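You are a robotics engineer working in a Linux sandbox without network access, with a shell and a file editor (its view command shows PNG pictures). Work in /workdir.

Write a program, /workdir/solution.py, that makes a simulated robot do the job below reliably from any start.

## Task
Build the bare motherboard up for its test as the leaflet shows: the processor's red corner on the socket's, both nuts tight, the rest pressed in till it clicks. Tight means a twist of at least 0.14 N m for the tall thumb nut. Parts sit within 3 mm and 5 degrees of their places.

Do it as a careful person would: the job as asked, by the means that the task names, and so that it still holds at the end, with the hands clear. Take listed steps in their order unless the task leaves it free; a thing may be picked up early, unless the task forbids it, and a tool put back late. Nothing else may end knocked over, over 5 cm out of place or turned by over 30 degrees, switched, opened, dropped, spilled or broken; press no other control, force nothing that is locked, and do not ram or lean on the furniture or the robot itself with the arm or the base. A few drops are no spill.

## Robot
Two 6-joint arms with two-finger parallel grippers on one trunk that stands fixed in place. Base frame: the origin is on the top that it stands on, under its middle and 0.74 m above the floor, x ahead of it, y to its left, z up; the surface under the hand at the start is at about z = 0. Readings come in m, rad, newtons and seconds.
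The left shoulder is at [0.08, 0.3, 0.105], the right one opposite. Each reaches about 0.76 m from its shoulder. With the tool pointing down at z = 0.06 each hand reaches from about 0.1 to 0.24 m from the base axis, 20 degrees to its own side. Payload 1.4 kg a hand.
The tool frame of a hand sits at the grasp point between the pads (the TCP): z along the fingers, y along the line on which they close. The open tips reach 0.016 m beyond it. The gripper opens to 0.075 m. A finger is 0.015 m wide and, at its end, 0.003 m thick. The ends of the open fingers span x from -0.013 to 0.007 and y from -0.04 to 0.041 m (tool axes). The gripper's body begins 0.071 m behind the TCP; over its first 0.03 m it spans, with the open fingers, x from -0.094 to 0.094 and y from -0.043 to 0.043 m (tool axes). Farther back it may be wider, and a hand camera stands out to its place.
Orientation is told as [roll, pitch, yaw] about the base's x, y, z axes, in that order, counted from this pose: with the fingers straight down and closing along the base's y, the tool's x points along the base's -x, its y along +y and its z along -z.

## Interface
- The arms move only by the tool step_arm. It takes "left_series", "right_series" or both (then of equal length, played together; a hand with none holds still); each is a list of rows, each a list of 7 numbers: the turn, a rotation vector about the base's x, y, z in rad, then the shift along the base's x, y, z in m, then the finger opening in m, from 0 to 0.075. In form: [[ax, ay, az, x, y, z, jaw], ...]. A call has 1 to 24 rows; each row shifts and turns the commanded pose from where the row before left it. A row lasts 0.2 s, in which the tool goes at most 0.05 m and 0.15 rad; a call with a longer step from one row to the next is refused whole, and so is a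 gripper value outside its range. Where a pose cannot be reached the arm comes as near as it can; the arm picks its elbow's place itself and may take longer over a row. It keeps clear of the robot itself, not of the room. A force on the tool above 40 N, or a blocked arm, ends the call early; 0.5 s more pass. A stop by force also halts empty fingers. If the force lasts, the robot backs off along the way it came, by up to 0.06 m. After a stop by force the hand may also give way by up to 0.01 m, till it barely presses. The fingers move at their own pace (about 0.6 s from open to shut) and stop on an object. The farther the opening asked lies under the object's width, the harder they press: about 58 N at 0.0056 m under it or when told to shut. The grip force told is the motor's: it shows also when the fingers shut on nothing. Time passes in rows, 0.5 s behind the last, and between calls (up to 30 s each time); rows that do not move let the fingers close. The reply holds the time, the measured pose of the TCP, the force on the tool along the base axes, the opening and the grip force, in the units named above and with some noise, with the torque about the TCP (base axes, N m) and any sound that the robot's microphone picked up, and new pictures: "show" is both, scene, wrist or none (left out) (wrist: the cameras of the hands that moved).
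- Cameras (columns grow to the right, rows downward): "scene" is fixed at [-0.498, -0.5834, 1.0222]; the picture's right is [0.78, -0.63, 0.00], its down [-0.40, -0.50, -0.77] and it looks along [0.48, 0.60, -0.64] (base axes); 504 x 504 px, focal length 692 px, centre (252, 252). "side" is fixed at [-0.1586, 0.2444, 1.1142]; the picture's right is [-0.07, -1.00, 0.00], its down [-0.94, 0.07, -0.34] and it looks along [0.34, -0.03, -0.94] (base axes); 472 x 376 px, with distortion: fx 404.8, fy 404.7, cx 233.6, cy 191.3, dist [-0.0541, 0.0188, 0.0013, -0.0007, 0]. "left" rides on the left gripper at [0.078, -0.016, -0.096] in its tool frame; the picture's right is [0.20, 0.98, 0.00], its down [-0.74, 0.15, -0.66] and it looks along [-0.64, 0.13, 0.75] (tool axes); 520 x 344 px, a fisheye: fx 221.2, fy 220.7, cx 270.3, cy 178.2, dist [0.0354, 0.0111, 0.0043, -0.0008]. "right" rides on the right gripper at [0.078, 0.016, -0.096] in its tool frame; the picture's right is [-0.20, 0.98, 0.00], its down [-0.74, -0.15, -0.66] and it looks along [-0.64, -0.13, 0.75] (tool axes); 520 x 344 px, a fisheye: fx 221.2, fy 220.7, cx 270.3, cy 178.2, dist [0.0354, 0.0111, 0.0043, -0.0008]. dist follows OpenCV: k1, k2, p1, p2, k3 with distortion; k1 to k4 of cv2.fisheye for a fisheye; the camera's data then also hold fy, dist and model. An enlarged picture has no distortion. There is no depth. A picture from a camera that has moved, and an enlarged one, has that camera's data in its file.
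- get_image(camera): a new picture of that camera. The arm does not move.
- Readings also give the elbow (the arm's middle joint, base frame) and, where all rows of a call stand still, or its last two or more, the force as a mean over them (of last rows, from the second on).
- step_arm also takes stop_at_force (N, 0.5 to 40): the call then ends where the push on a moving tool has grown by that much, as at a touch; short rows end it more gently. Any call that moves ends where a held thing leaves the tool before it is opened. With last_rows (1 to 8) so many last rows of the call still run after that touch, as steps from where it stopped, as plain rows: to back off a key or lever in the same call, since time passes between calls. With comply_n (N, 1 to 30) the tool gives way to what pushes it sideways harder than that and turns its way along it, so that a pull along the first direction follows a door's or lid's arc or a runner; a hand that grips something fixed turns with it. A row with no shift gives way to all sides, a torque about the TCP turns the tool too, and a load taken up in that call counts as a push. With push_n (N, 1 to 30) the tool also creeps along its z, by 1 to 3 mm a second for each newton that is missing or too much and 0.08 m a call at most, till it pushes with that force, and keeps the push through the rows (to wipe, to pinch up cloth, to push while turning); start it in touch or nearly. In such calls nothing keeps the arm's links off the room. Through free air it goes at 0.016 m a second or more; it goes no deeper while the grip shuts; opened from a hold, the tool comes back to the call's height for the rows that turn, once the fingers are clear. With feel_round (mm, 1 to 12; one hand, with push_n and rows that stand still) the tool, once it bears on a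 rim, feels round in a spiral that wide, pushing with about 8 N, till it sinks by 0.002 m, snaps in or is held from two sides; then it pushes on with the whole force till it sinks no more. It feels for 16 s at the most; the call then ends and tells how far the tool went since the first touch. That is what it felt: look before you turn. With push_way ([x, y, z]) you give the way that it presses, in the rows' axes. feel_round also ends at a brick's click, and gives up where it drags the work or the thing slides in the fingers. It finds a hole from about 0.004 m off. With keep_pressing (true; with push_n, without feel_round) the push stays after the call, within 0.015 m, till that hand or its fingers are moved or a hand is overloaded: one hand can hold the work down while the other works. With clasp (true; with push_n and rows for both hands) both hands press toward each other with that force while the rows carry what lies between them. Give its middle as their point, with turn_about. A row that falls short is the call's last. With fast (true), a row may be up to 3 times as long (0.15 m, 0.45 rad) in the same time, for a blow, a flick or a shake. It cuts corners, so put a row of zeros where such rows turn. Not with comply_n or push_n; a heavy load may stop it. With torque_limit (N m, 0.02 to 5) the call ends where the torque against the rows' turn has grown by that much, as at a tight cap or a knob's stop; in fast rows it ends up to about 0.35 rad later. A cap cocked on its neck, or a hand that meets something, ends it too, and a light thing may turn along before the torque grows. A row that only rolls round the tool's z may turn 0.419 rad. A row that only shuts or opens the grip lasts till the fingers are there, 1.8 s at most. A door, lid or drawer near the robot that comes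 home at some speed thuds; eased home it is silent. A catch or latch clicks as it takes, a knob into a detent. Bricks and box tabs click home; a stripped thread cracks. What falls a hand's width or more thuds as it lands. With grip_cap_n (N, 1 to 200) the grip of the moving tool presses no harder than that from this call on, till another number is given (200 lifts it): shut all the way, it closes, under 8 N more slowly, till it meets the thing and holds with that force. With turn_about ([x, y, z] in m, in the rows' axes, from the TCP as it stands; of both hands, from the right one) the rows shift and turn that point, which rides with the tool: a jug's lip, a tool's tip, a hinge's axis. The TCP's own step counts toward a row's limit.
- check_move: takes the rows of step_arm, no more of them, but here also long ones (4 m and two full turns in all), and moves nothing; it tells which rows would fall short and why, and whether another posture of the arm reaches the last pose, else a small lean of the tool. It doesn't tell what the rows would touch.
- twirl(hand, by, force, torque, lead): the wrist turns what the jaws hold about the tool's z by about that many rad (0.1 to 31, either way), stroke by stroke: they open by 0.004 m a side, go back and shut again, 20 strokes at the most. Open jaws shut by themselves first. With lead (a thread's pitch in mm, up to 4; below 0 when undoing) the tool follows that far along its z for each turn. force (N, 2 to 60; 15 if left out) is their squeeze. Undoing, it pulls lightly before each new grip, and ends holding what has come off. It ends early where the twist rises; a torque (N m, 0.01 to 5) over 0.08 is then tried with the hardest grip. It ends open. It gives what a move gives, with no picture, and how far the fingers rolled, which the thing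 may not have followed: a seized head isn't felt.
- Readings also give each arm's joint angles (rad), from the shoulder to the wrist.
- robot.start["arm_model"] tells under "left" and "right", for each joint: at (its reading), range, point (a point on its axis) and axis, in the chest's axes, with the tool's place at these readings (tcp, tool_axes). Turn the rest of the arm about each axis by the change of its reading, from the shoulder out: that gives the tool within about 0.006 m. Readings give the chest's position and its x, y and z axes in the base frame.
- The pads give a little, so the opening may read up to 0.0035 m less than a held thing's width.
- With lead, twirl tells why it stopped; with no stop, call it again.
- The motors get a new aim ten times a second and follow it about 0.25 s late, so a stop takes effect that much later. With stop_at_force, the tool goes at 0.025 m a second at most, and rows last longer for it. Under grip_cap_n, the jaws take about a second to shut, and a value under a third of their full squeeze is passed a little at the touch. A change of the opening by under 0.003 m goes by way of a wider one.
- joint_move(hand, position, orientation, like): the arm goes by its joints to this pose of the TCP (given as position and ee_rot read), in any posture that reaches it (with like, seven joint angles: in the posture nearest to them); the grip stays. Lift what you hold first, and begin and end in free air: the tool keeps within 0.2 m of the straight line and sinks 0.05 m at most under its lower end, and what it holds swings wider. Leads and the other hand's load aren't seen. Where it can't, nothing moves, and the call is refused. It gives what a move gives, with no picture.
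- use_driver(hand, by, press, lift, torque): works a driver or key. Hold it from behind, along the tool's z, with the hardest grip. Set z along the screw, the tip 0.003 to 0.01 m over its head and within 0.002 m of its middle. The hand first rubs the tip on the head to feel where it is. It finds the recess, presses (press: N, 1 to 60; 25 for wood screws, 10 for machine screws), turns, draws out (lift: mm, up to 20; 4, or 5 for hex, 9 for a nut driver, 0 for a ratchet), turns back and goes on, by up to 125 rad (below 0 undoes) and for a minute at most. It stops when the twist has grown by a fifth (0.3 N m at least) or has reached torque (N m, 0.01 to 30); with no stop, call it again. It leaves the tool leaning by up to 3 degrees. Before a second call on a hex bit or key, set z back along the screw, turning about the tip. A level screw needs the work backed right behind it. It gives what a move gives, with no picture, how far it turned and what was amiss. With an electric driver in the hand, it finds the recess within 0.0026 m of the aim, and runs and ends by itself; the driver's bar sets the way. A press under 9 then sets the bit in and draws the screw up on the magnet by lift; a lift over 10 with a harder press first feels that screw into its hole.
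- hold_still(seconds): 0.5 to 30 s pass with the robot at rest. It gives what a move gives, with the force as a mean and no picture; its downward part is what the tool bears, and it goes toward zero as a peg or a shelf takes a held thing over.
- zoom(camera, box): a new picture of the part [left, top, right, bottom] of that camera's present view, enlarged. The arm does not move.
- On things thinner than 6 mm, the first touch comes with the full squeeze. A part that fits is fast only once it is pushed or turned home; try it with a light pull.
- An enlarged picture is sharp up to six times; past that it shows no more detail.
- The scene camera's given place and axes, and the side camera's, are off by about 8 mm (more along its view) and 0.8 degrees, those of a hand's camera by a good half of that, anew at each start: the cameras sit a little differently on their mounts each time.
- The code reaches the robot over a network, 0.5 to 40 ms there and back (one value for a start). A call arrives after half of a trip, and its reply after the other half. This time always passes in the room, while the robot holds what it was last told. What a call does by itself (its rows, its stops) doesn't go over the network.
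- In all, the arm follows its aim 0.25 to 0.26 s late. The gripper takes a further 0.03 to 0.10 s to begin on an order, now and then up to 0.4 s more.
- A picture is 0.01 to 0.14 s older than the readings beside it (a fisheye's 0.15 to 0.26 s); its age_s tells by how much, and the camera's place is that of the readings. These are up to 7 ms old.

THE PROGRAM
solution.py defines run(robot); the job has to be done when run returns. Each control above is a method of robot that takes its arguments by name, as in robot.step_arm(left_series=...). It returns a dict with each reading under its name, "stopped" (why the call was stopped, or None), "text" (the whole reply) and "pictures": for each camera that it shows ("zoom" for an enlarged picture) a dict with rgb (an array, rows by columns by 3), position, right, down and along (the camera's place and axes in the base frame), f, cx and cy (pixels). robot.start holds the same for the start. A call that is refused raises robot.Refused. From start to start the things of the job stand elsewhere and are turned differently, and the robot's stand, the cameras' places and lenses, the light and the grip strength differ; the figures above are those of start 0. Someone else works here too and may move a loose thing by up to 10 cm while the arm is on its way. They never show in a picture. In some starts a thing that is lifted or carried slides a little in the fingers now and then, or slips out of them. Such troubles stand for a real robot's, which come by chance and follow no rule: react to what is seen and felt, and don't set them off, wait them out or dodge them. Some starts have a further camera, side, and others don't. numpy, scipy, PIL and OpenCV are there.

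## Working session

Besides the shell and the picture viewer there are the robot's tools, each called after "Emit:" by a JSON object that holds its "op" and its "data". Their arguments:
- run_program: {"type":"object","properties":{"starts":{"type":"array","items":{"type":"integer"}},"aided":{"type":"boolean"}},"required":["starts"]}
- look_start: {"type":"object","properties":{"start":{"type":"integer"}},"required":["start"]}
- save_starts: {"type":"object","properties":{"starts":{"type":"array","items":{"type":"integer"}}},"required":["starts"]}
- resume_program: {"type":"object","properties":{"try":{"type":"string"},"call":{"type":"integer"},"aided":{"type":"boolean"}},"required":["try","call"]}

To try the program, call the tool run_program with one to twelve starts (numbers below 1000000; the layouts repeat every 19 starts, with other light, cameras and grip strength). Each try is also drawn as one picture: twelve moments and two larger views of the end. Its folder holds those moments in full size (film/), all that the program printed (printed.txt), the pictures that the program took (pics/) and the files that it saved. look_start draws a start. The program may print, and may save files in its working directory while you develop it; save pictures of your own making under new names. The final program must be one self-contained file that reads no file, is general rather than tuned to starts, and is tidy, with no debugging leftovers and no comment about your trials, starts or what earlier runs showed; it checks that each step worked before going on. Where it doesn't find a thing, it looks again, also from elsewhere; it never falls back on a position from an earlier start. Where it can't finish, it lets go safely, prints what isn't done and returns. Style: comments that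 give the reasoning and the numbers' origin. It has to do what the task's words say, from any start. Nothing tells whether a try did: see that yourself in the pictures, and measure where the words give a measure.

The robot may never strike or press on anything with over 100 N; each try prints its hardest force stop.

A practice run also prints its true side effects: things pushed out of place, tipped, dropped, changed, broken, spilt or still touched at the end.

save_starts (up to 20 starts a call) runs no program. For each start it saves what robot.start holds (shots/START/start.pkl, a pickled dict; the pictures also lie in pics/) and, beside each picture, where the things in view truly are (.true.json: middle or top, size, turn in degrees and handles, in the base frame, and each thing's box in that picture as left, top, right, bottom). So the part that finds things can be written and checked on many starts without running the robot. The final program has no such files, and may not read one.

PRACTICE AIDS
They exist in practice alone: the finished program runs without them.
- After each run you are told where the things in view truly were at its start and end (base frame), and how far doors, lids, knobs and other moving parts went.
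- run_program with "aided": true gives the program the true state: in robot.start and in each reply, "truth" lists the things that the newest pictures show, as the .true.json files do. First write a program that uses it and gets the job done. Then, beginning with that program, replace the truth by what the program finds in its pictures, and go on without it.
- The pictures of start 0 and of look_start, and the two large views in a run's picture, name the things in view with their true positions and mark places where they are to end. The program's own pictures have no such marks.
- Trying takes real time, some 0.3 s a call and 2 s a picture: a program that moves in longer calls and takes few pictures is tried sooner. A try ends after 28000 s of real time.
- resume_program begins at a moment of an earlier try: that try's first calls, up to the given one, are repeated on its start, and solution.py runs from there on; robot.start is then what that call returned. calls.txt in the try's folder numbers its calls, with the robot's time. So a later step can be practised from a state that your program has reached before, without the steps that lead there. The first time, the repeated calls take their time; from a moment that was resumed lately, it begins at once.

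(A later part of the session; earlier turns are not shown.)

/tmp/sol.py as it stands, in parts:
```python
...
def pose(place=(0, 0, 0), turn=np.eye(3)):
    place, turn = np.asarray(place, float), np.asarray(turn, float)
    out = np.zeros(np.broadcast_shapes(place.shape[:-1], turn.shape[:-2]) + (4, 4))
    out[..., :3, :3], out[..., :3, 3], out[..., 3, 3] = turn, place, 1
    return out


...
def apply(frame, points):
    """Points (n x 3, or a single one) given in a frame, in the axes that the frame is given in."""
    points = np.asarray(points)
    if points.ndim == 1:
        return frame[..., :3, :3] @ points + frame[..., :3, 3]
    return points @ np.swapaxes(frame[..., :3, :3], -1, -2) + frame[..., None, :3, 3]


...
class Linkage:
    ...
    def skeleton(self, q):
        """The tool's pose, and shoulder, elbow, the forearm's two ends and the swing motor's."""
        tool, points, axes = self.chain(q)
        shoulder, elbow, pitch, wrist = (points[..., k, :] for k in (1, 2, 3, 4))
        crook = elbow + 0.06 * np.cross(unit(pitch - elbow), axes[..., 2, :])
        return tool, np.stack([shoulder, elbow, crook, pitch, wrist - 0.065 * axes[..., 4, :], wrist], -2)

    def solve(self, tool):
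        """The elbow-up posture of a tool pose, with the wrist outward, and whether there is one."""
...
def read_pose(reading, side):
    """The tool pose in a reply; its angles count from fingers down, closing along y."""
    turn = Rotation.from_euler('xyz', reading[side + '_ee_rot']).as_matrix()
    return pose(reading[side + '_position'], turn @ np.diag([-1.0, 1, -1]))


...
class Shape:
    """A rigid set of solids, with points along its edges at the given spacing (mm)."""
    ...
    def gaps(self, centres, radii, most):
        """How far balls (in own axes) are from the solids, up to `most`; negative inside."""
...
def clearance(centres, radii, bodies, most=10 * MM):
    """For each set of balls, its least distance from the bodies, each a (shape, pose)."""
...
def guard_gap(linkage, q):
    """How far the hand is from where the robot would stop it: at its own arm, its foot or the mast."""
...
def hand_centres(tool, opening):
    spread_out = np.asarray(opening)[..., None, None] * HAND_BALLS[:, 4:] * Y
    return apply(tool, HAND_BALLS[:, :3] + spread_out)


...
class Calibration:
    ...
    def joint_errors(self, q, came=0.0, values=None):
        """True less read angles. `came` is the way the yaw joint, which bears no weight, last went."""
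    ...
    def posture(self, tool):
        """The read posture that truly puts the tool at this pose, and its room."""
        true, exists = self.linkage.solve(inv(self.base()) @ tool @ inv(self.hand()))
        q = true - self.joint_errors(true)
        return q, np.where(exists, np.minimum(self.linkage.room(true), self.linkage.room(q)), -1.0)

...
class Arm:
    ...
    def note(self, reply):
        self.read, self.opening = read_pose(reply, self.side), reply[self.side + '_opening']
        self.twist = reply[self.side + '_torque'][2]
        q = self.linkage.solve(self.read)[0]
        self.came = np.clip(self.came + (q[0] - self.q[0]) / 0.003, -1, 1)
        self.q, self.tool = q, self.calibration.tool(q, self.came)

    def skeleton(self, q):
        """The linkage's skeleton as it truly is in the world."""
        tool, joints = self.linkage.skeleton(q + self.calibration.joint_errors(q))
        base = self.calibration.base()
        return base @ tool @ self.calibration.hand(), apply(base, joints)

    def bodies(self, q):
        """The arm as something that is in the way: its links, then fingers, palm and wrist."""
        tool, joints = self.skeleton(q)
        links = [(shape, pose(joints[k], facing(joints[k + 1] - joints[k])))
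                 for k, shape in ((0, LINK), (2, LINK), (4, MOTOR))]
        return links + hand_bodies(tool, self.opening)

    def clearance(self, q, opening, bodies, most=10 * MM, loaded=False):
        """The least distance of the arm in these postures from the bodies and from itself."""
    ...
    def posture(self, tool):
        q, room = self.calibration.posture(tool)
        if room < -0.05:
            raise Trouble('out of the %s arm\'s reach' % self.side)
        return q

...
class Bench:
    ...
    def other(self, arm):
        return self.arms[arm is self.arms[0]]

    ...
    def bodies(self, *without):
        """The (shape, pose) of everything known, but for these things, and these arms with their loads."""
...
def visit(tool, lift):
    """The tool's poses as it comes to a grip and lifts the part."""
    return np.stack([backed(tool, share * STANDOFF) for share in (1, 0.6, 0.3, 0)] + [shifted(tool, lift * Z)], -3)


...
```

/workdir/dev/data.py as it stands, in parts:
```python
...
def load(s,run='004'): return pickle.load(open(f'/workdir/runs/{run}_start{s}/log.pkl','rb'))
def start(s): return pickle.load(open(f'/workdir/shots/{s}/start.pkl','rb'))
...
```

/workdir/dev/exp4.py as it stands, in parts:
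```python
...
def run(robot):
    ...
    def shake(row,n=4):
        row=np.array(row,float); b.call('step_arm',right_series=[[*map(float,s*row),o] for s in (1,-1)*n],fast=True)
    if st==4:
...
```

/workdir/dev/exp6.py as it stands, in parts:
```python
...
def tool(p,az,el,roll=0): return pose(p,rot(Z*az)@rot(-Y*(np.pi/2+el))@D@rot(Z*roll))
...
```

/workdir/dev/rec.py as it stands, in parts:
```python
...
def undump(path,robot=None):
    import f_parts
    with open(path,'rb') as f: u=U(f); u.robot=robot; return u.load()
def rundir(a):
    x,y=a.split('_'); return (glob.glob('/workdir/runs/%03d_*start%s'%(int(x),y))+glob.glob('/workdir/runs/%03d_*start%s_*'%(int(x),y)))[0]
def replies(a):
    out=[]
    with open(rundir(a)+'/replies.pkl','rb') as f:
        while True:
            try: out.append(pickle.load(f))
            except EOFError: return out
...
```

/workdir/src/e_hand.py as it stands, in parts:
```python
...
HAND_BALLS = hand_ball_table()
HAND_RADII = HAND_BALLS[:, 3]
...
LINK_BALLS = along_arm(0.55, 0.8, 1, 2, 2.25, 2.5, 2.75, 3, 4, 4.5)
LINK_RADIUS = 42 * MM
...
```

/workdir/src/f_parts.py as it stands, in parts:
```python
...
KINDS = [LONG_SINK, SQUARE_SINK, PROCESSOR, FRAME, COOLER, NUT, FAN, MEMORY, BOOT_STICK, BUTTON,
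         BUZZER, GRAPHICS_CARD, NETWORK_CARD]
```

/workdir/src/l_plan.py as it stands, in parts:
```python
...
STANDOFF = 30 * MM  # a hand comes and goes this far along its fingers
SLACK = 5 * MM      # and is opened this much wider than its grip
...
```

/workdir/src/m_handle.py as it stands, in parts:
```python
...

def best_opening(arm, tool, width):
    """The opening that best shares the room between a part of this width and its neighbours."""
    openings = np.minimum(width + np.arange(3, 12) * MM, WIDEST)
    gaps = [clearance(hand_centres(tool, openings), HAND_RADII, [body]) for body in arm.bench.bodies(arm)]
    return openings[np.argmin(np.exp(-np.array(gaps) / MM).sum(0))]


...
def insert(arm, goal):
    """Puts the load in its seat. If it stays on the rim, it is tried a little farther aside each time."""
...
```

View /tmp/m.png

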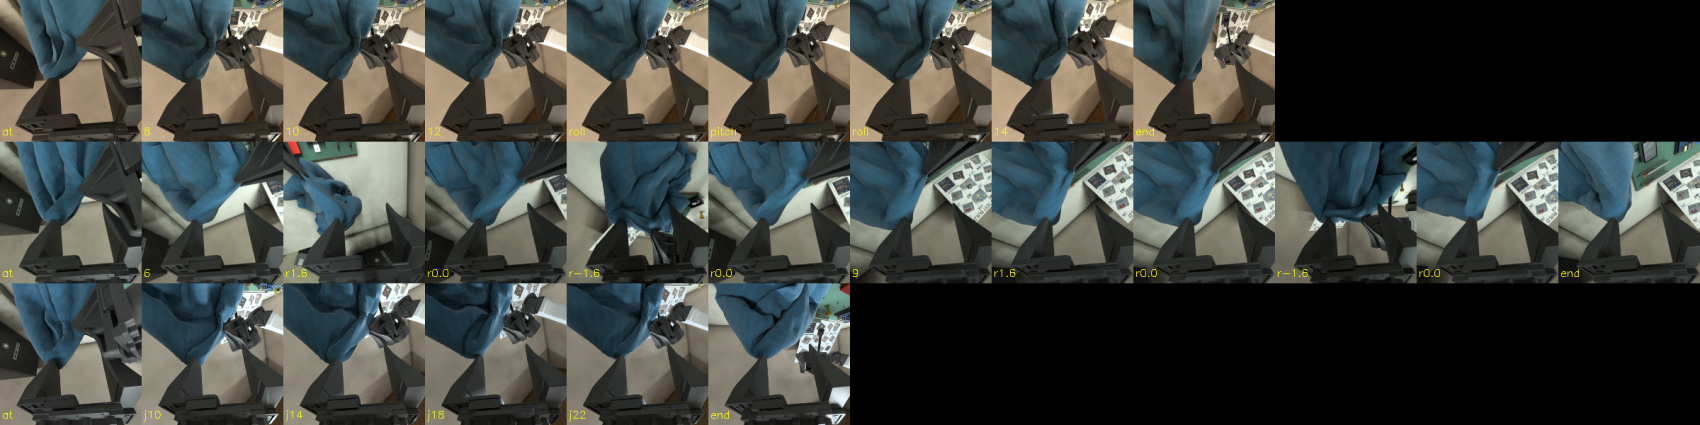

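```bash
cd /workdir; python3 - <<'E'
import cv2,glob,numpy as np
fs=sorted(glob.glob(f'/workdir/runs/018_start128/pics/*zoom*.png')); r=[]
for k in (1,2,4,7,9,11):
    im=cv2.imread(fs[k]); h,w=im.shape[:2]; c=im[int(.25*h):int(.75*h),int(.08*w):int(.58*w)]
    r.append(cv2.resize((255*(c/255)**.6).astype(np.uint8),(480,480),interpolation=cv2.INTER_CUBIC))
cv2.imwrite('/tmp/m.png',np.vstack([np.hstack(r[:3]),np.hstack(r[3:])]))
E
```

```text
(no output)
```

View /tmp/m.png

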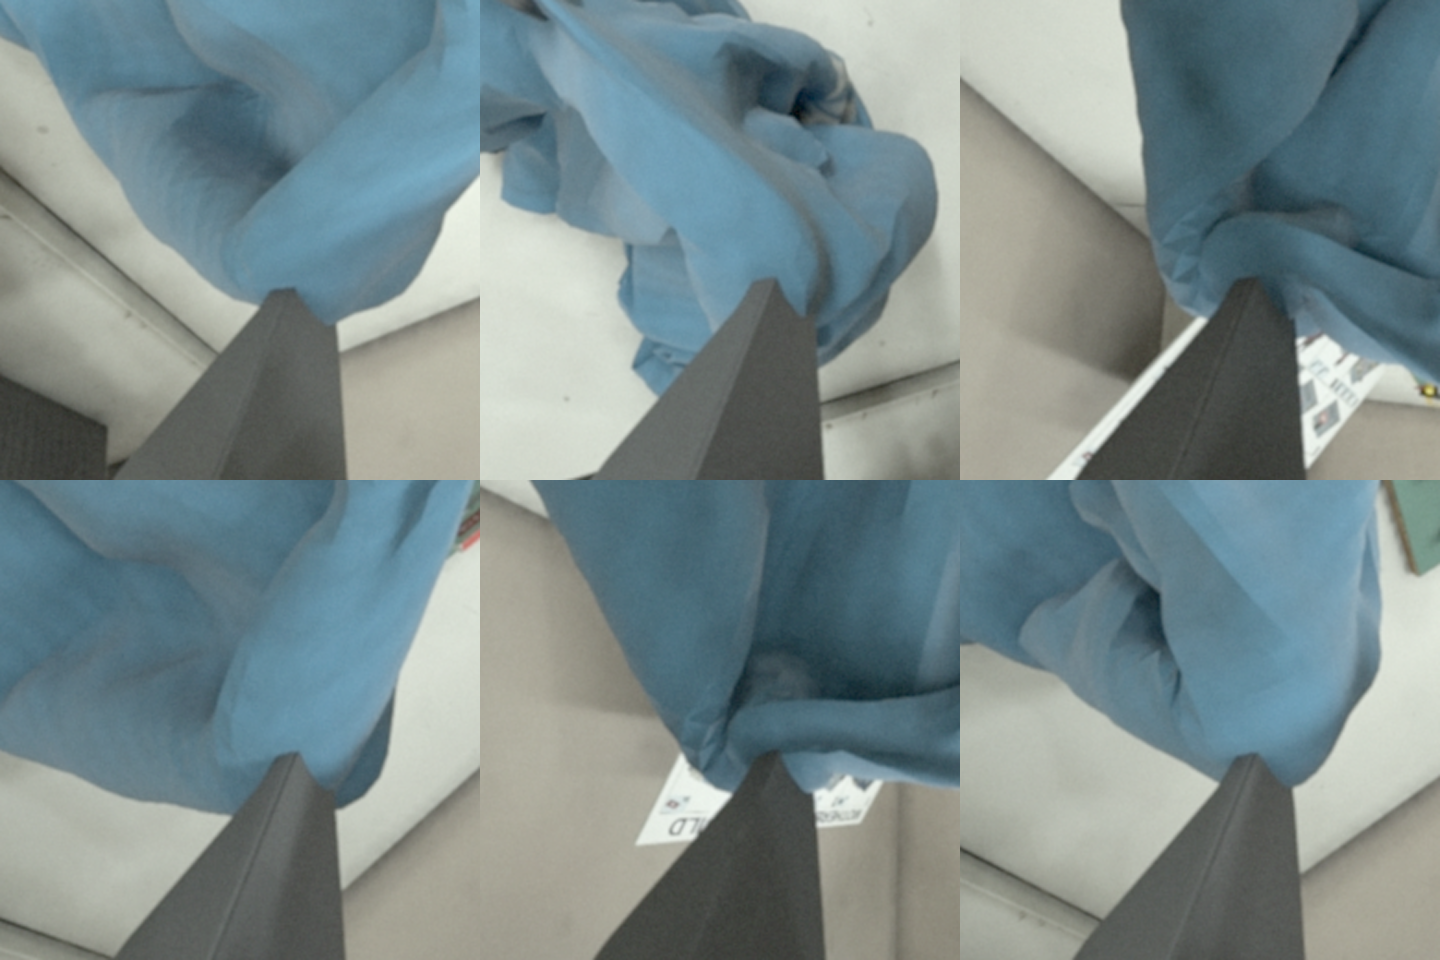

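```bash
cd /workdir; cat dev/lg.sh; bash dev/lg.sh 18_32 975 1030 "inspect" | cut -c1-260; echo; bash dev/lg.sh 18_20 1077 1110 "inspect" | cut -c1-260; echo;  bash dev/lg.sh 18_21 540 600 "inspect" | cut -c1-260
```

```text
#!/bin/bash
# lg.sh run_start from to [grep -v pattern]
d=$(ls -d /workdir/runs/$(printf %03d ${1%_*})_*start${1#*_} /workdir/runs/$(printf %03d ${1%_*})_*start${1#*_}_* 2>/dev/null | head -1)
awk -v a=$2 -v b=$3 '{n=substr($1,2)+0} n>=a && n<=b' $d/log.txt | grep -v -E "${4:-NOTHING}" | awk '{k=$0; sub(/ v[0-9]+$/,"",k); if(k!=p)print; p=k}' | sed -E 's/ t[0-9]+ c[0-9]+//; s/ +/ /g; s/\[ /[/g' | cut -c1-150
#978 NO PLAN [0 0] [88 160]
#978 rough 2.57 right 332 2.64 7.5 [-0.1 -0.4 -0.1 -0.9 -0.6 -1. 0.5] 0.66
#982 take fan 0.96 [-2.3 -0.6 1.5 0.2 -0. 0.5] 11.0 err [-0.4 -0.2 0.5] v91
#985 > step_arm {} right hand out of reach, approached as far as the arm can: row 3 (row 3: the arm would meet the robot's body; short by 0.006 m and 
#985 UNSETTLED 0 [0.7 -2.1 1. 3.6 1.3 7.3]
#986 > step_arm {} right hand out of reach, approached as far as the arm can: row 1 (row 1: the arm would meet the robot's body; short by 0.009 m and 
#986 TROUBLE fitting the fan something keeps the fingers from it
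#997 NO PLAN [0 0] [88 160]
#997 rough 2.77 right 326 2.01 7.5 [0. 1. -0.2 -0.1 0.6 -0.3 0.6] 0.73
#1001 take fan 0.96 [-3. -1.1 -1.2 0.1 -0.7 0.7] 11.0 err [-0.6 -0.5 0.5] v94
#1007 > step_arm {} right hand out of reach, approached as far as the arm can: row 2 (row 2: the arm would meet the robot's body; short by 0.005 m and
#1007 UNSETTLED 0 [-3.5 5.7 -0.7 2.7 1.1 11.3]
#1008 > step_arm {} right hand out of reach, approached as far as the arm can: row 1 (row 1: the arm would meet the robot's body; short by 0.012 m and
#1008 TROUBLE fitting the fan something keeps the fingers from it
#1019 NO PLAN [0 0] [88 160]
#1019 rough 2.76 right 179 1.68 7.5 [-0.1 0.9 -0.2 0.1 0.1 0. 0.4] 0.63
#1023 take fan 0.96 [-2.7 -0.5 1.4 -0.5 -0.4 0.9] 4.0 err [-0.8 -0.4 0.6] v97
#1025 > step_arm {} right hand out of reach, approached as far as the arm can: row 2 (row 2: the arm would meet the robot's body; short by 0.003 m and
#1025 UNSETTLED 0 [3.4 -7.3 -2.6 5.1 1.4 10.9]
#1026 > step_arm {} right hand out of reach, approached as far as the arm can: row 1 (row 1: the arm would meet the robot's body; short by 0.013 m and
#1026 TROUBLE fitting the fan something keeps the fingers from it

#1077 NO PLAN [0 0] [124 112]
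#1077 rough 3.23 right 163 0.99 6.0 [-0.5 0.2 -0.1 0.1 -0.5 0.6 0.3] 0.46
#1081 take fan 0.93 [-1.2 -2.5 2.9 0.9 -0.8 0.8] 11.0 err [-0.1 -1.2 0.7] v88
#1085 > step_arm {} right hand out of reach, approached as far as the arm can: row 1 (row 1: the arm would meet the robot's body; short by 0.003 m and
#1086 > step_arm {} right hand out of reach, approached as far as the arm can: row 1 (row 1: the arm would meet the robot's body; short by 0.009 m and
#1086 UNSETTLED 2 [-0.8 0.5 0.7 -0.6 1.4 1.9]
#1087 TROUBLE fitting the fan something keeps the fingers from it
#1098 NO PLAN [0 0] [124 112]
#1098 rough 3.03 right 167 1.25 6.0 [-0.3 0.5 -0.2 -0.3 -1. -0.4 -0.1] 0.43
#1102 take fan 0.95 [-2.8 -2.6 2.1 1. -0.4 0.2] 11.0 err [-0.1 -1.2 1. ] v91
#1107 shut 49.0 54.71 [1.1 1.2 -1.9 -0.3 -0.3 -0.3]
#1108 lay 0.86 [-87.7 -266.1 18.3] 0.0

#542 NO PLAN [0 0] [84 108]
#542 rough 2.0 right 93 3.78 10.5 [-0.2 0.5 0.3 0.3 -0.5 -1. -0. ] 0.14
#547 take thumb nut 0.93 [5.1 10.6 6.8 -0.2 -0. 0.8] 8.0 err [0. 0.8 0.1] v79
#550 UNSETTLED 0 [0.6 0. -6.1 0.7 -3.9 12.9]
#551 TROUBLE setting a nut on something keeps the fingers from it
#562 > check_move {} left hand would fall short: row 18, 19, 20, 21, 22 (row 18: the arm would meet the robot's body; short by 0.014 m and 0.14 rad; n
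#562 refused left 502 -6.47
#563 > check_move {} left hand would fall short: row 11, 12, 13, 14, 15 (row 11: the arm would meet the robot's body; short by 0.019 m and 0.035 rad; 
#563 refused left 520 -11.13
#564 > check_move {} left hand would fall short: row 13 (row 13: the arm would meet the robot's body; short by 0.003 m and 0.0 rad; another posture of
#564 refused left 214 4.44
#565 > check_move {} left hand would fall short: row 18, 19, 20, 21, 22 (row 18: the arm would meet the robot's body; short by 0.004 m and 0.035 rad; 
#565 refused left 208 -7.1
#565 NO PLAN [0 0] [84 108]
#565 rough 1.91 right 226 3.32 12.0 [-0.3 -0.6 0.1 -0.5 -0.2 -0.5 1. ] 0.2
#569 take thumb nut 0.82 [-15.6 4. -1.9 0.8 -0.2 0.2] 3.0 err [1.6 0.4 -0.1] v82
#574 UNSETTLED 2 [4.3 -2.6 4.6 1. -0.4 1.7]
#575 TROUBLE setting a nut on something keeps the fingers from it
#586 plan thumb nut 7.31 [('pick', 'right', 503), ('hand', 'left', 165)]
#591 take thumb nut 0.9 [-24.1 3. 2.3 0.1 -0.4 0.3] 5.0 err [-0.1 0.4 0.3] v85
#599 shut 7.9 9.2 [-1.8 -4.4 -9. -0.8 0.3 -0.1]
```

```bash
cd /workdir/dev; cat > gchk.py <<'E'
from rec import *
from m_handle import *
parts=[Shape([s],50) for s in FOOT.solids]
for a in sys.argv[1:]:
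    d=rundir(a); b=undump(sorted(glob.glob(d+'/ck_4_*'))[0])
    for n,(name,kw,r) in enumerate(replies(a)):
        if name=='step_arm' and "robot's body" in r['text']:
            arm=b.arms['right_series' in kw]; T=read_pose(r,arm.side); q=arm.linkage.solve(T)[0]; c=hand_centres(T,r[arm.side+'_opening'])
            g=[[ (lambda x:(round(x.min()/MM),(HAND_BALLS[x.argmin(),:3]/MM).round().astype(int).tolist()))(p.gaps(c-arm.linkage.foot,HAND_RADII,.1)) ] for p in parts]
            print(a,n,arm.side,round(guard_gap(arm.linkage,q)/MM),*g,round(clearance(c,HAND_RADII,[(MAST,np.eye(4))],.1)/MM),(q*100).astype(int))
E
python3 gchk.py 18_32 18_20 18_21 18_22 18_27 18_28 18_37 18_36 16_0 16_12 16_16 16_7| awk 'NR%2==0' | head -40
```

```text
18_32 985 right 9 [(50, [5, 1, 15])] [(1, [88, 14, -105])] [(54, [5, 1, 15])] 100 [-15   7 208 139   6 -27]
18_32 1007 right 8 [(47, [5, 1, 15])] [(3, [88, 14, -105])] [(52, [5, 1, 15])] 100 [ -8   6 208 141  10 -25]
18_32 1025 right 10 [(49, [5, 1, 15])] [(0, [88, 14, -105])] [(54, [5, 1, 15])] 100 [-14   4 209 140   6 -30]
18_32 1043 right 12 [(47, [5, 1, 15])] [(1, [88, 14, -105])] [(50, [5, 1, 15])] 100 [-19   5 210 139   3 -34]
18_32 1063 right 10 [(53, [5, 1, 15])] [(1, [88, 14, -105])] [(56, [5, 1, 15])] 100 [-13   5 209 138   7 -28]
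18_32 1065 right 10 [(53, [5, 1, 15])] [(1, [88, 14, -105])] [(56, [5, 1, 15])] 100 [-13   5 209 138   7 -28]
18_32 1083 right 11 [(50, [5, 1, 15])] [(2, [88, 14, -105])] [(53, [5, 1, 15])] 100 [-12   7 209 138   8 -29]
18_32 1103 right 7 [(49, [5, 1, 15])] [(0, [88, 14, -105])] [(52, [5, -1, 15])] 100 [-25   9 208 140   2 -28]
18_32 1105 right 7 [(49, [5, 1, 15])] [(0, [88, 14, -105])] [(52, [5, -1, 15])] 100 [-25   9 208 140   2 -28]
18_32 1125 right 9 [(47, [5, 1, 15])] [(-1, [88, 14, -105])] [(51, [5, 1, 15])] 100 [-14   5 209 140   7 -28]
18_32 1144 right 10 [(42, [5, 1, 15])] [(2, [88, 14, -105])] [(45, [5, -1, 15])] 100 [-29   8 209 141   1 -34]
18_32 1164 right 10 [(49, [5, 1, 15])] [(1, [88, 14, -105])] [(52, [5, 1, 15])] 100 [-12   6 209 139   8 -29]
18_20 1085 right 14 [(25, [5, 1, 15])] [(6, [88, 14, -105])] [(20, [-5, 1, 15])] 100 [ 94   3 217 139  21 -40]
18_22 345 right 5 [(42, [3, 7, -24])] [(13, [1, 11, -44])] [(51, [5, 1, 15])] 100 [ 98 -66 222 140  -8 -90]
```

```bash
cd /workdir/dev; ls ../runs/018_start32/ck_15*; cat > /tmp/w.py <<'E'
import sys; sys.path.insert(0,'/workdir/dev')
from rec import *
from m_handle import *
np.set_printoptions(precision=2,suppress=True,linewidth=200)
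b=undump(glob.glob(rundir('18_32')+'/ck_15_*')[0]); th=[t for t in b.things if t.kind is FAN][0]; arm=b.arms[1]
print(arm.linkage.low,arm.linkage.high,arm.calibration.joint_errors(np.array([-.15,.07,2.08,1.39,0,0])))
m=pickle.load(open('/workdir/shots/13/start.pkl','rb'))['arm_model']['right']; print(m['range'],arm.linkage.zero)
tools,w,c=FAN.grips; at=th.pose@tools
for k in np.flatnonzero((at[:,2,2]<-.4)&(at[:,1,1]>.9)&(at[:,0,2]<0.1)):
    q,room=arm.calibration.posture(visit(at[k],STANDOFF))
    print(k,at[k,:3,2],((at[k]@PAD)[:3,3]-th.middle)/MM,room[[0,3,4]],guard_gap(arm.linkage,q)[[0,3,4]]/MM,(arm.clearance(q,w[k]+SLACK,b.bodies(th,*b.arms))/MM)[[0,3,4]],q[3,3])
E
python3 /tmp/w.py
```

```text
../runs/018_start32/ck_15_971.pkl
[-2.58 -1.54  0.25 -1.3  -1.4  -2.06] [3.02 2.06 2.81 1.78 1.4  2.06] [ 0.    0.    0.01  0.04  0.02 -0.03]
[[-2.58309, 3.01942], [-1.53589, 2.05949], [0.0, 0.0], [0.03491, 3.05433], [-1.53589, 1.53589], [0.03491, 3.10669], [-2.05949, 2.05949]] [-0.    0.    0.24 -0.24  1.57 -0.  ]
141 [-0.86 -0.12 -0.5 ] [12.3   1.71  7.04] [0.02 0.14 0.03] [32.16 21.18 15.59] [-31.61 -45.43 -21.63] 1.6091266378250044
143 [-0.86 -0.12 -0.5 ] [9.29 1.29 5.3 ] [0.03 0.15 0.05] [30.96 20.3  13.97] [-33.34 -47.16 -23.44] 1.5955773820297696
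145 [-0.86 -0.12 -0.5 ] [24.19  3.33  4.68] [-0.    0.11  0.01] [35.19 27.76 22.96] [-34.   -47.18 -18.82] 1.6331828996351598
147 [-0.86 -0.12 -0.5 ] [21.18  2.92  2.94] [0.01 0.12 0.03] [35.2  26.69 21.23] [-35.73 -45.45 -20.55] 1.619695493388988
149 [-0.7 -0.1 -0.7] [6.97 0.98 6.92] [0.14 0.26 0.14] [20.02 13.47  8.36] [ -6.77 -15.88   2.12] 1.4826879550466827
151 [-0.7 -0.1 -0.7] [4.51 0.64 4.46] [0.15 0.28 0.15] [19.22 11.65  7.65] [ -8.57 -18.34  -0.34] 1.4683471282231175
153 [-0.7 -0.1 -0.7] [22.82  3.16  6.84] [0.11 0.23 0.12] [28.43 22.97 16.2 ] [ -6.85 -15.96   2.04] 1.5110854642846423
155 [-0.7 -0.1 -0.7] [20.36  2.81  4.38] [0.13 0.25 0.13] [27.4  22.86 15.22] [ -8.5  -18.42  -0.42] 1.4969747640538202
157 [-0.7 -0.1 -0.7] [-8.88 -1.19  7.  ] [0.17 0.29 0.16] [12.38  2.33  1.47] [ -6.69 -15.8    2.2 ] 1.4560445886721933
159 [-0.7 -0.1 -0.7] [-11.34  -1.54   4.54] [0.18 0.3  0.17] [11.86  0.72  1.09] [ -8.65 -18.26  -0.26] 1.4414202224499006
161 [-0.5  -0.07 -0.86] [3.97 0.57 6.82] [0.23 0.36 0.22] [11.18 -1.94  3.72] [10.  -1.5 10. ] 1.3819661181894367
163 [-0.5  -0.07 -0.86] [2.23 0.32 3.8 ] [0.25 0.38 0.24] [ 9.19 -2.76  1.65] [10.   -4.52 10.  ] 1.3666848597433043
165 [-0.5  -0.07 -0.86] [19.82  2.74  6.75] [0.23 0.35 0.22] [20.28  7.67 12.99] [10.   -1.57 10.  ] 1.3925304423960183
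167 [-0.5  -0.07 -0.86] [18.08  2.49  3.72] [0.24 0.36 0.23] [19.64  6.62 10.99] [10.  -4.6 10. ] 1.3775300499533767
169 [-0.5  -0.07 -0.86] [-11.88  -1.6    6.9 ] [0.24 0.37 0.22] [  1.73 -10.03  -4.19] [10.   -2.76  7.97] 1.374755647499451
171 [-0.5  -0.07 -0.86] [-13.63  -1.85   3.88] [0.25 0.38 0.24] [ -0.2  -10.55  -6.17] [10.   -5.79  7.96] 1.359177886997136
173 [-0.26 -0.04 -0.96] [1.84 0.28 6.76] [0.3  0.43 0.28] [-4.03 -9.07 -6.3 ] [ 10.   -12.33  10.  ] 1.3128205975633886
175 [-0.26 -0.04 -0.96] [0.93 0.14 3.39] [0.31 0.44 0.3 ] [-5.33 -8.68 -7.63] [ 10.   -15.71  10.  ] 1.2965294340482811
177 [-0.26 -0.04 -0.96] [17.69  2.45  6.69] [0.31 0.44 0.3 ] [ 3.04 -2.89 -0.31] [ 10.   -12.41  10.  ] 1.300439321322041
179 [-0.26 -0.04 -0.96] [16.78  2.31  3.31] [0.32 0.46 0.31] [ 1.72 -2.72 -1.66] [ 10.   -15.79  10.  ] 1.284353904910973
181 [-0.26 -0.04 -0.96] [-14.01  -1.89   6.84] [0.28 0.41 0.26] [ -8.84 -12.74  -9.7 ] [ 10.   -12.26   4.05] 1.3303065031667185
183 [-0.26 -0.04 -0.96] [-14.92  -2.03   3.47] [0.29 0.43 0.28] [-10.08 -12.12 -10.95] [ 10.   -15.63   3.55] 1.313874681975189
185 [-0. -0. -1.] [0.03 0.03 6.75] [0.31 0.44 0.31] [ -7.79 -12.81  -7.67] [ -0.88 -30.88  -0.88] 1.287019194375581
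187 [-0. -0. -1.] [0.01 0.01 3.25] [0.33 0.43 0.33] [ -8.31 -14.28  -8.19] [ -4.38 -34.38  -4.38] 1.269871651530329
189 [-0. -0. -1.] [15.88  2.2   6.67] [0.35 0.48 0.35] [ -6.42 -15.01  -6.34] [ -0.96 -30.96  -0.96] 1.2469716241276825
191 [-0. -0. -1.] [15.87  2.19  3.17] [0.37 0.46 0.37] [ -6.85 -16.52  -6.76] [ -4.46 -34.46  -4.46] 1.2297116729277262
193 [-0. -0. -1.] [-15.82  -2.14   6.83] [0.27 0.41 0.27] [-12.46 -10.33 -12.57] [ -5.14 -30.8   -5.24] 1.3325215810685778
195 [-0. -0. -1.] [-15.84  -2.16   3.33] [0.29 0.4  0.29] [-13.05  -9.07 -13.16] [ -5.15 -33.38  -5.26] 1.3156691617986804
```

```bash
cd /workdir; bash dev/lg.sh 18_28 1030 1062 "inspect"; echo; bash dev/lg.sh 18_32 1335 1375 ; echo; bash dev/lg.sh 18_27 1584 1700 "inspect|check_move"; cat > dev/near.py <<'E'
"""near.py run call: which modelled bodies are nearest to the moving arm after that call"""
from rec import *
from m_handle import *
import f_parts
a=sys.argv[1]; d=rundir(a); R=replies(a); names={id(v):k for k,v in vars(f_parts).items() if isinstance(v,Shape)}; names.update({id(k.shape):k.name for k in KINDS})
for n in map(int,sys.argv[2:]):
    ck=max((f for f in glob.glob(d+'/ck_*') if int(f.split('_')[-1][:-4])<=n),key=lambda f:int(f.split('_')[-1][:-4])); b=undump(ck)
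    name,kw,r=R[n-1]
    for x in b.arms: x.note(r)
    arm=b.arms['right_series' in kw]; tool,j=arm.skeleton(arm.q); c=np.r_[hand_centres(tool,arm.opening),LINK_BALLS@j]; rad=np.r_[HAND_RADII,[LINK_RADIUS]*len(LINK_BALLS)]; out=[]
    for s,F in b.bodies(arm):
        g=s.gaps(apply(inv(F),c),rad,.04); k=g.argmin()
        if g[k]<.025: out.append((round(g[k]/MM,1),names.get(id(s),'finger'),(HAND_BALLS[k,:3]/MM).round().astype(int).tolist() if k<len(HAND_BALLS) else 'link%d'%(k-len(HAND_BALLS))))
    print(n,name,arm.side,len(kw.get(arm.side+'_series',[])),'at',tool[:3,3]/MM,'z',tool[:3,2],'q',(arm.q*100).astype(int),'F',r[arm.side+'_force'],'T',r[arm.side+'_torque'],'op',arm.opening/MM,'other F',r[b.other(arm).side+'_force'],'\n   ',[(float(x),y,z) for x,y,z in sorted(out,key=lambda o:o[0])[:4]])
E
cd dev; python3 near.py 18_21 549 550 574; python3 near.py 18_28 1051 1052; python3 near.py 18_32 1355 1356; python3 near.py 18_27 1588 1691 1692
```

```text
#1030 hold start button [0.8, 0.8, 0.79] [0.1 -0.7 1.9 -0.5 -0. -1.1] err [-1.6 0.1 0.5] v116
#1035 hover [0. 0.] [2.3 1.3 -2. 0.3 0.1 9. ]
#1036 down [8.5 -15.6 1.5 5. 1.3 7. ]
#1037 push 3 [7.1 -19.5 -3. 5.3 0.9 4.7] [1.8 -0.4 0.2]
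#1038 push 6 [5.4 -14.5 -3.5 4.9 0.9 1.5] [2.2 0.1 0.7]
#1039 push 10 [3.1 -14.3 -8.1 4.4 0.7 -1.1] [2.3 0.4 4.2]
#1040 push 15 [4.8 -14.4 -7.1 3.4 0.4 -1.8] [0.8 -0.8 12.6]
#1041 push 20 [0.9 -5.6 -4.3 1.8 -0.3 -4.8] [1. 0.8 15.8]
#1046 board [-2.7 0. 1.2 0.3 0.2 -0.3]
#1047 hold start button [0.79, 0.79, 0.79] [-0.6 1.7 0.5 -0.7 -0. -0.7] err [-1. 0.3 0.3] v117
#1051 hover [0.4 0. ] [-0. 2.2 0. 0.1 -0.2 8.8]
#1052 > step_arm {} stopped in row 4 (left hand): the force on the tool passed its limit at 40 N (the readings are from after the stop); the commanded
#1052 TROUBLE fitting the start button stopped in row 4 (left hand): the force on the tool passed its limit at 40 N (the readings are from after the s
#1054 plan start button 2.33 []
#1056 board [-2.6 -0.2 -2.4 0.2 -0.3 -0.1]
#1057 hold start button [0.78, 0.78, 0.77] [0.5 9.7 0.1 -0.5 -0.1 -0.9] err [-1. -0.6 0.2] v118
#1061 hover [0. 0.] [-0.1 0.8 -0.8 -0.1 0.1 9.3]
#1062 down [-0.2 2.8 0.7 -1.1 0.3 4.6]

#1336 seated? start button 0.92 [-10.6 -3.5 -2.6 0.1 0.1 -0. ] err [0. 0.3 -0. ] v142
#1336 STEP 20 fitting the buzzer
#1343 inspect buzzer 0.94 0.42 err [-0.1 0.1 -0.1] v143
#1344 plan buzzer 1.69 [('pick', 'left', 330)]
#1348 take buzzer 0.96 [0.5 -1.3 12. 0.4 0.3 -0.4] 11.0 err [0.3 0.4 -0.5] v145
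#1356 > step_arm {'grip_cap_n': 200} stopped in row 1 (left hand): the force on the tool passed its limit at 40 N (the readings are from after the sto
#1356 TROUBLE fitting the buzzer stopped in row 1 (left hand): the force on the tool passed its limit at 40 N (the readings are from after the stop); 
#1368 inspect buzzer 0.93 0.46 err [0.4 0. -0.2] v146
#1368 plan buzzer 1.75 [('pick', 'left', 303)]
#1371 take buzzer 0.93 [-8.8 -3.6 8. 0.4 -0.1 0.1] 11.0 err [0.7 0.1 -0.1] v148
#1375 shut 11.3 13.0 [-1.5 4.3 -1.7 -0.4 -0.7 -0.6]

#1584 NO PLAN [0 0] [28 3]
#1584 rough 4.68 left 308 1.45 4.5 [0.4 0.9 0.5 0.1 -0.3 -0.2 0.5] 1.1
#1587 take network card 0.79 [3.4 -8.2 -7.8 1.4 -0.6 -1.4] 7.0 err [2.5 -2.1 -2.5] v163
#1588 UNSETTLED 0 [0.2 -4.6 3.1 1.9 -0.5 3.7]
#1589 TROUBLE fitting the network card something keeps the fingers from it
#1597 NO PLAN [0 0] [28 3]
#1597 rough 4.26 left 304 2.26 4.5 [0.4 -0.6 0.9 0.1 0.7 0.3 0.9] 0.3
#1600 take network card 0.79 [2.6 -3.2 -3.4 1.2 -0.1 -0.9] 6.0 err [1.9 -0.5 -1.7] v166
#1608 shut 43.4 60.29 [0.3 1.2 -0.8 -0.5 0.3 0.1]
#1609 lay 2.62 [-85.3 426.8 21.9] 0.0
#1623 NO PLAN [0 0] [28 3]
#1623 rough 3.26 left 302 2.72 4.5 [-0.2 0.3 0.4 -1. -0.3 -0.9 0.3] 0.1
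#1626 take network card 0.84 [7.4 -9.7 1.6 0.2 0.4 -1.1] 7.0 err [0.3 -1. -2.2] v169
#1633 shut 45.4 52.27 [0.8 0.2 -2. -0.7 -0.4 0.1]
#1634 lay 1.52 [-106.8 450.2 3.6] 0.0
#1646 plan network card 8.22 [('pick', 'left', 361), ('hand', 'right', 22)]
#1649 take network card 0.82 [0.2 -13.4 -0. 0.5 0.3 -0.7] 11.0 err [1.2 -1.3 -2.3] v172
#1654 shut 46.4 48.0 [2.7 4.9 0.8 0. -0.6 -0.1]
#1657 hold network card [0.82, 0.82, 0.82] [-4.6 -2. 4.8 -0.8 0.3 -0.3] err [0.8 -0.8 -2.5] v173
#1661 hold network card [0.81, 0.81, 0.81] [7.7 -5.2 -8.2 -0. -0.3 0.4] err [-0.1 -0.5 1.5] v174
#1664 take network card 0.76 [8.6 21.1 -8.8 -0.6 1.4 -1.4] 11.0 err [-0.1 0.8 -0.1] v175
#1669 shut 0.4 1.6 [2.7 -1.2 0.1 -0.2 -0.5 0.1]
#1674 hold network card [0.82, 0.83, 0.83] [-9.8 2. -3.3 0.9 0.2 0.9] err [0.4 1.9 0.6] v176
#1677 board [-0. -5.8 -3.4 3.2 -1.1 -0.2]
#1678 hold network card [0.81, 0.82, 0.82] [-9.4 2.6 -3.4 0.9 0.2 1.1] err [3.3 -1.3 -0.3] v177
#1686 hover [0. 0.] [-0.7 -1.2 -2.2 0.3 -0.5 9.7]
#1687 down [12.4 -11.9 -4.6 2.4 1.6 8. ]
#1688 push 3 [5.4 -2.3 0.5 0.4 0.9 7.1] [1.8 0.8 2.5]
#1689 push 6 [4.4 6.9 5.8 -1. 1.6 5.3] [0.9 -0.4 4.7]
#1690 push 10 [6.7 9.1 5.1 -1.9 1.3 3.4] [-0.5 1. 10.4]
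#1691 push 15 [-0.4 13.2 3.6 -2.5 0.4 1.1] [-1.1 -1.6 13. ]
#1692 > step_arm {} stopped in row 11 (right hand): the arm was blocked; the commanded pose is now the measured one
#1692 TROUBLE fitting the network card stopped in row 11 (right hand): the arm was blocked; the commanded pose is now the measured one
#1694 plan network card 4.7 []
#1697 board [-6. 3.8 -2. 1.3 -0.1 -0.7]
#1698 hold network card [0.85, 0.86, 0.86] [-10.5 -45.8 -2.6 -1.3 0.3 2.1] err [0.7 -0.2 0. ] v178
#1700 UNSETTLED 1 [-2.5 10.5 4.5 -0.6 -0.6 -2.3]
549 step_arm right 1 at [-220.1   99.4   39.3] z [-0.   0.1 -1. ] q [ 150   67  101  136   -9 -160] F [1.0, -3.3, -1.4] T [0.03, -0.02, -0.01] op 31.399999999999995 other F [0.6, 0.1, -0.6] 
    [(11.4, 'thumb nut', [5, -1, 15]), (11.9, 'LINK', 'link8'), (20.7, 'TABLE', [5, 1, 15]), (23.3, 'FOOT', [-5, -1, 15])]
550 step_arm right 2 at [-220.9   99.1   35.3] z [-0.   0.1 -1. ] q [ 150   67  104  133   -9 -160] F [0.3, -1.1, 4.9] T [0.08, 0.11, 0.05] op 31.2 other F [0.1, 0.7, -1.5] 
    [(8.3, 'thumb nut', [5, -1, 15]), (11.9, 'LINK', 'link8'), (16.7, 'TABLE', [5, 1, 15]), (19.4, 'FOOT', [-5, -1, 15])]
574 step_arm right 1 at [-218.5  103.2   22.6] z [ 0.3  0.1 -1. ] q [143  80  83 143  21 137] F [1.0, -0.3, 3.3] T [0.0, 0.08, -0.03] op 33.4 other F [0.1, -0.1, -0.8] 
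    [(5.2, 'TABLE', [5, -1, 15]), (6.4, 'thumb nut', [5, 1, 15]), (7.5, 'FOOT', [5, 1, 15]), (14.6, 'LINK', 'link8')]
1051 step_arm left 1 at [-23.6 101.8  68.1] z [ 0.5 -0.  -0.9] q [ 35 -26 208  88  19  28] F [0.0, -0.7, 0.8] T [0.0, 0.0, 0.0] op 14.0 other F [-0.2, 0.2, 0.6] 
    [(12.5, 'BOARD', [5, -1, 15])]
1052 step_arm left 4 at [-25.3 101.4  65.8] z [ 0.5 -0.  -0.9] q [ 35 -27 210  87  19  28] F [0.5, -0.7, -0.2] T [-0.01, 0.03, 0.01] op 14.0 other F [0.3, -0.2, 0.8] 
    [(10.3, 'BOARD', [5, 1, 15]), (24.2, 'square heat sink', [5, -3, -2])]
1355 step_arm left 1 at [-123.4  331.3   42.6] z [ 0.2  0.2 -1. ] q [ -1 -53 228 123 -24 -80] F [3.1, 0.6, 0.5] T [0.05, 0.06, -0.01] op 24.0 other F [0.5, -0.1, 0.3] 
    [(3.9, 'buzzer', [0, 1, 15]), (13.7, 'MAT', [5, -1, 15]), (22.5, 'FOOT', [88, 14, -105])]
1356 step_arm left 2 at [-123.2  332.    44. ] z [ 0.2  0.2 -1. ] q [ -1 -54 228 123 -24 -80] F [0.4, -0.6, 0.0] T [0.02, -0.04, -0.01] op 11.6 other F [-0.6, 0.1, 0.3] 
    [(-1.9, 'buzzer', [2, 1, 15]), (15.0, 'MAT', [5, 1, 15]), (22.2, 'FOOT', [88, 14, -105])]
1588 step_arm left 2 at [182.8 278.7  44.3] z [ 0.   0.3 -0.9] q [  7  94  52 167 -31 -84] F [3.8, 0.5, 1.8] T [-0.01, 0.08, 0.01] op 61.4 other F [0.5, 0.5, 1.3] 
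    [(11.1, 'network card', [-5, 1, 15]), (12.1, 'SURROUNDINGS', 'link9'), (21.4, 'MAT', [5, 1, 15]), (21.7, 'TABLE', [5, -1, 15])]
1691 step_arm right 11 at [12.3 99.6 89.1] z [ 0.9 -0.  -0.5] q [125  83  73 106  94  91] F [-1.1, -1.6, 13.0] T [0.02, -0.54, -0.01] op 0.4 other F [-0.5, 0.0, -0.6] 
    [(13.6, 'graphics card', [2, -8, -33]), (23.4, 'PALM', 'link8'), (24.3, 'finger', 'link8'), (24.6, 'square heat sink', [88, -14, -105])]
1692 step_arm right 11 at [ 15.9 102.6  96.3] z [ 0.9 -0.  -0.5] q [125  83  73 103  97  91] F [0.6, 5.0, 1.0] T [0.08, -0.06, -0.04] op 0.4 other F [0.4, -0.5, 0.0] 
    [(19.4, 'graphics card', [2, -8, -33]), (20.5, 'PALM', 'link8'), (21.3, 'square heat sink', [88, -14, -105]), (22.0, 'finger', 'link8')]
```

```bash
cd /workdir; wc -l src/*.py; cat solution.py; cat dev/main.py; cat dev/build.py
```

```text
   118 src/a_geometry.py
    90 src/b_kinematics.py
   194 src/c_shapes.py
    76 src/d_station.py
    86 src/e_hand.py
   168 src/f_parts.py
    94 src/g_calibration.py
   141 src/h_edges.py
   275 src/i_search.py
   323 src/j_arm.py
   229 src/k_bench.py
   243 src/l_plan.py
   267 src/m_handle.py
    89 src/n_nuts.py
    88 src/o_job.py
  2481 total
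import os, sys; sys.path.insert(0,'/workdir/dev')
import main, exp6
def run(robot):
    st=int(os.getcwd().split('start')[-1].split('_')[0]); v={137:1,128:2,110:3}.get(st)
    exp6.run(robot,v) if v else main.run(robot,wall=4200,step_s=500)
"""dev harness: the job with logging, checkpoints, and going on after a failed step"""
import os; os.environ['OMP_NUM_THREADS']='1'
from rec import *
import o_job
from o_job import *
from pcal import board_at
np.set_printoptions(precision=1,suppress=True,linewidth=250)
SKIP_STEPS=()
class Skip(BaseException): pass
class Enough(BaseException): pass
def go(robot,b,first=0,last=99):
    for k,step in enumerate(list(steps(b))):
        if not first<=k<=last or k in SKIP_STEPS: continue
        dump(b,'ck_%d_%d.pkl'%(k,robot.n)); b.log('STEP',k,step[0])
        robot.step_t=robot.t
        try: ok=persist(b,*step)
        except Skip: ok=False
        if not ok:
            b.log('FAILED',step[0]); print('FAILED',step[0]); persist(b,'clear',clear_hands)
            if k<4: return
    robot.step_t=robot.t; persist(b,'clear',clear_hands); b.log('END')
def run(robot,resume=None,last=99,wall=3600,step_s=600):
    st=int(os.getcwd().split('start')[-1].split('_')[0]); robot=Rec(robot); robot.origin=board_at(st%19); first=0
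    o_job.print=lambda *a:None
    def watch():
        if time.time()-robot.t0>wall: raise Enough()
    robot.watch=watch; real=o_job.recover
    def limited(b):
        real(b)
        if robot.t-robot.step_t>step_s: robot.step_t=robot.t; raise Skip()
    o_job.recover=limited
    try:
        if resume:
            b=undump(resume,robot); first=int(resume.split('ck_')[1].split('_')[0])
            for x in b.arms: x.note(robot.start)
            robot.start=dict(robot.start,pictures={x.side:x.lens for x in b.arms})
        else: b=Bench(robot)
        go(robot,b,first,last)
    except Enough: robot.log('FAILED wall time'); print('FAILED wall time')
    except Exception: robot.log('CRASH',traceback.format_exc()); raise
"""concatenates src/*.py into one file"""
import glob,re,sys,ast
DOC='''"""Builds up the bare motherboard for its test, as the leaflet shows.

The arms' readings are off by more than the parts' fits allow, so each arm is first calibrated
against the board with its own camera. The hands' cameras then survey the table, and each part is
found by its colours and measured by fitting the edges of its shape to close pictures. A planner
picks the grips, with a change of hands or a rest on the table where a part lies badly. Every step
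is checked: a grip by the opening and a picture, a latch by its click, a seat by pictures, a nut by
its twist. After trouble the part is looked for again, and its step is begun anew."""

import itertools
import re
from collections import namedtuple
from functools import cached_property, lru_cache

import cv2
import numpy as np
from scipy.spatial import ConvexHull
from scipy.spatial.transform import Rotation
'''
parts=[]
for f in sorted(glob.glob('/workdir/src/[a-z]_*.py')):
    out=[]
    for l in open(f).read().split('\n'):
        if re.match(r'(import|from) ',l): continue
        m=re.match(r'(\s*).*# DEV: (.*)$',l)
        if m: out.append(m[1]+m[2]); continue
        if l.endswith('# DEV') or re.match(r'\s*(self\.|arm\.)?(bench|self)\.log\(',l): continue
        out.append(l)
    parts.append('\n'.join(out).strip('\n'))
text=DOC+'\n'+'\n\n\n'.join(parts)+'\n'
ast.parse(text); assert not re.search(r'(?<!np)\.log\b|DEV',text)
open(sys.argv[1] if len(sys.argv)>1 else '/workdir/solution.py','w').write(text); print(text.count('\n'),'lines')
```

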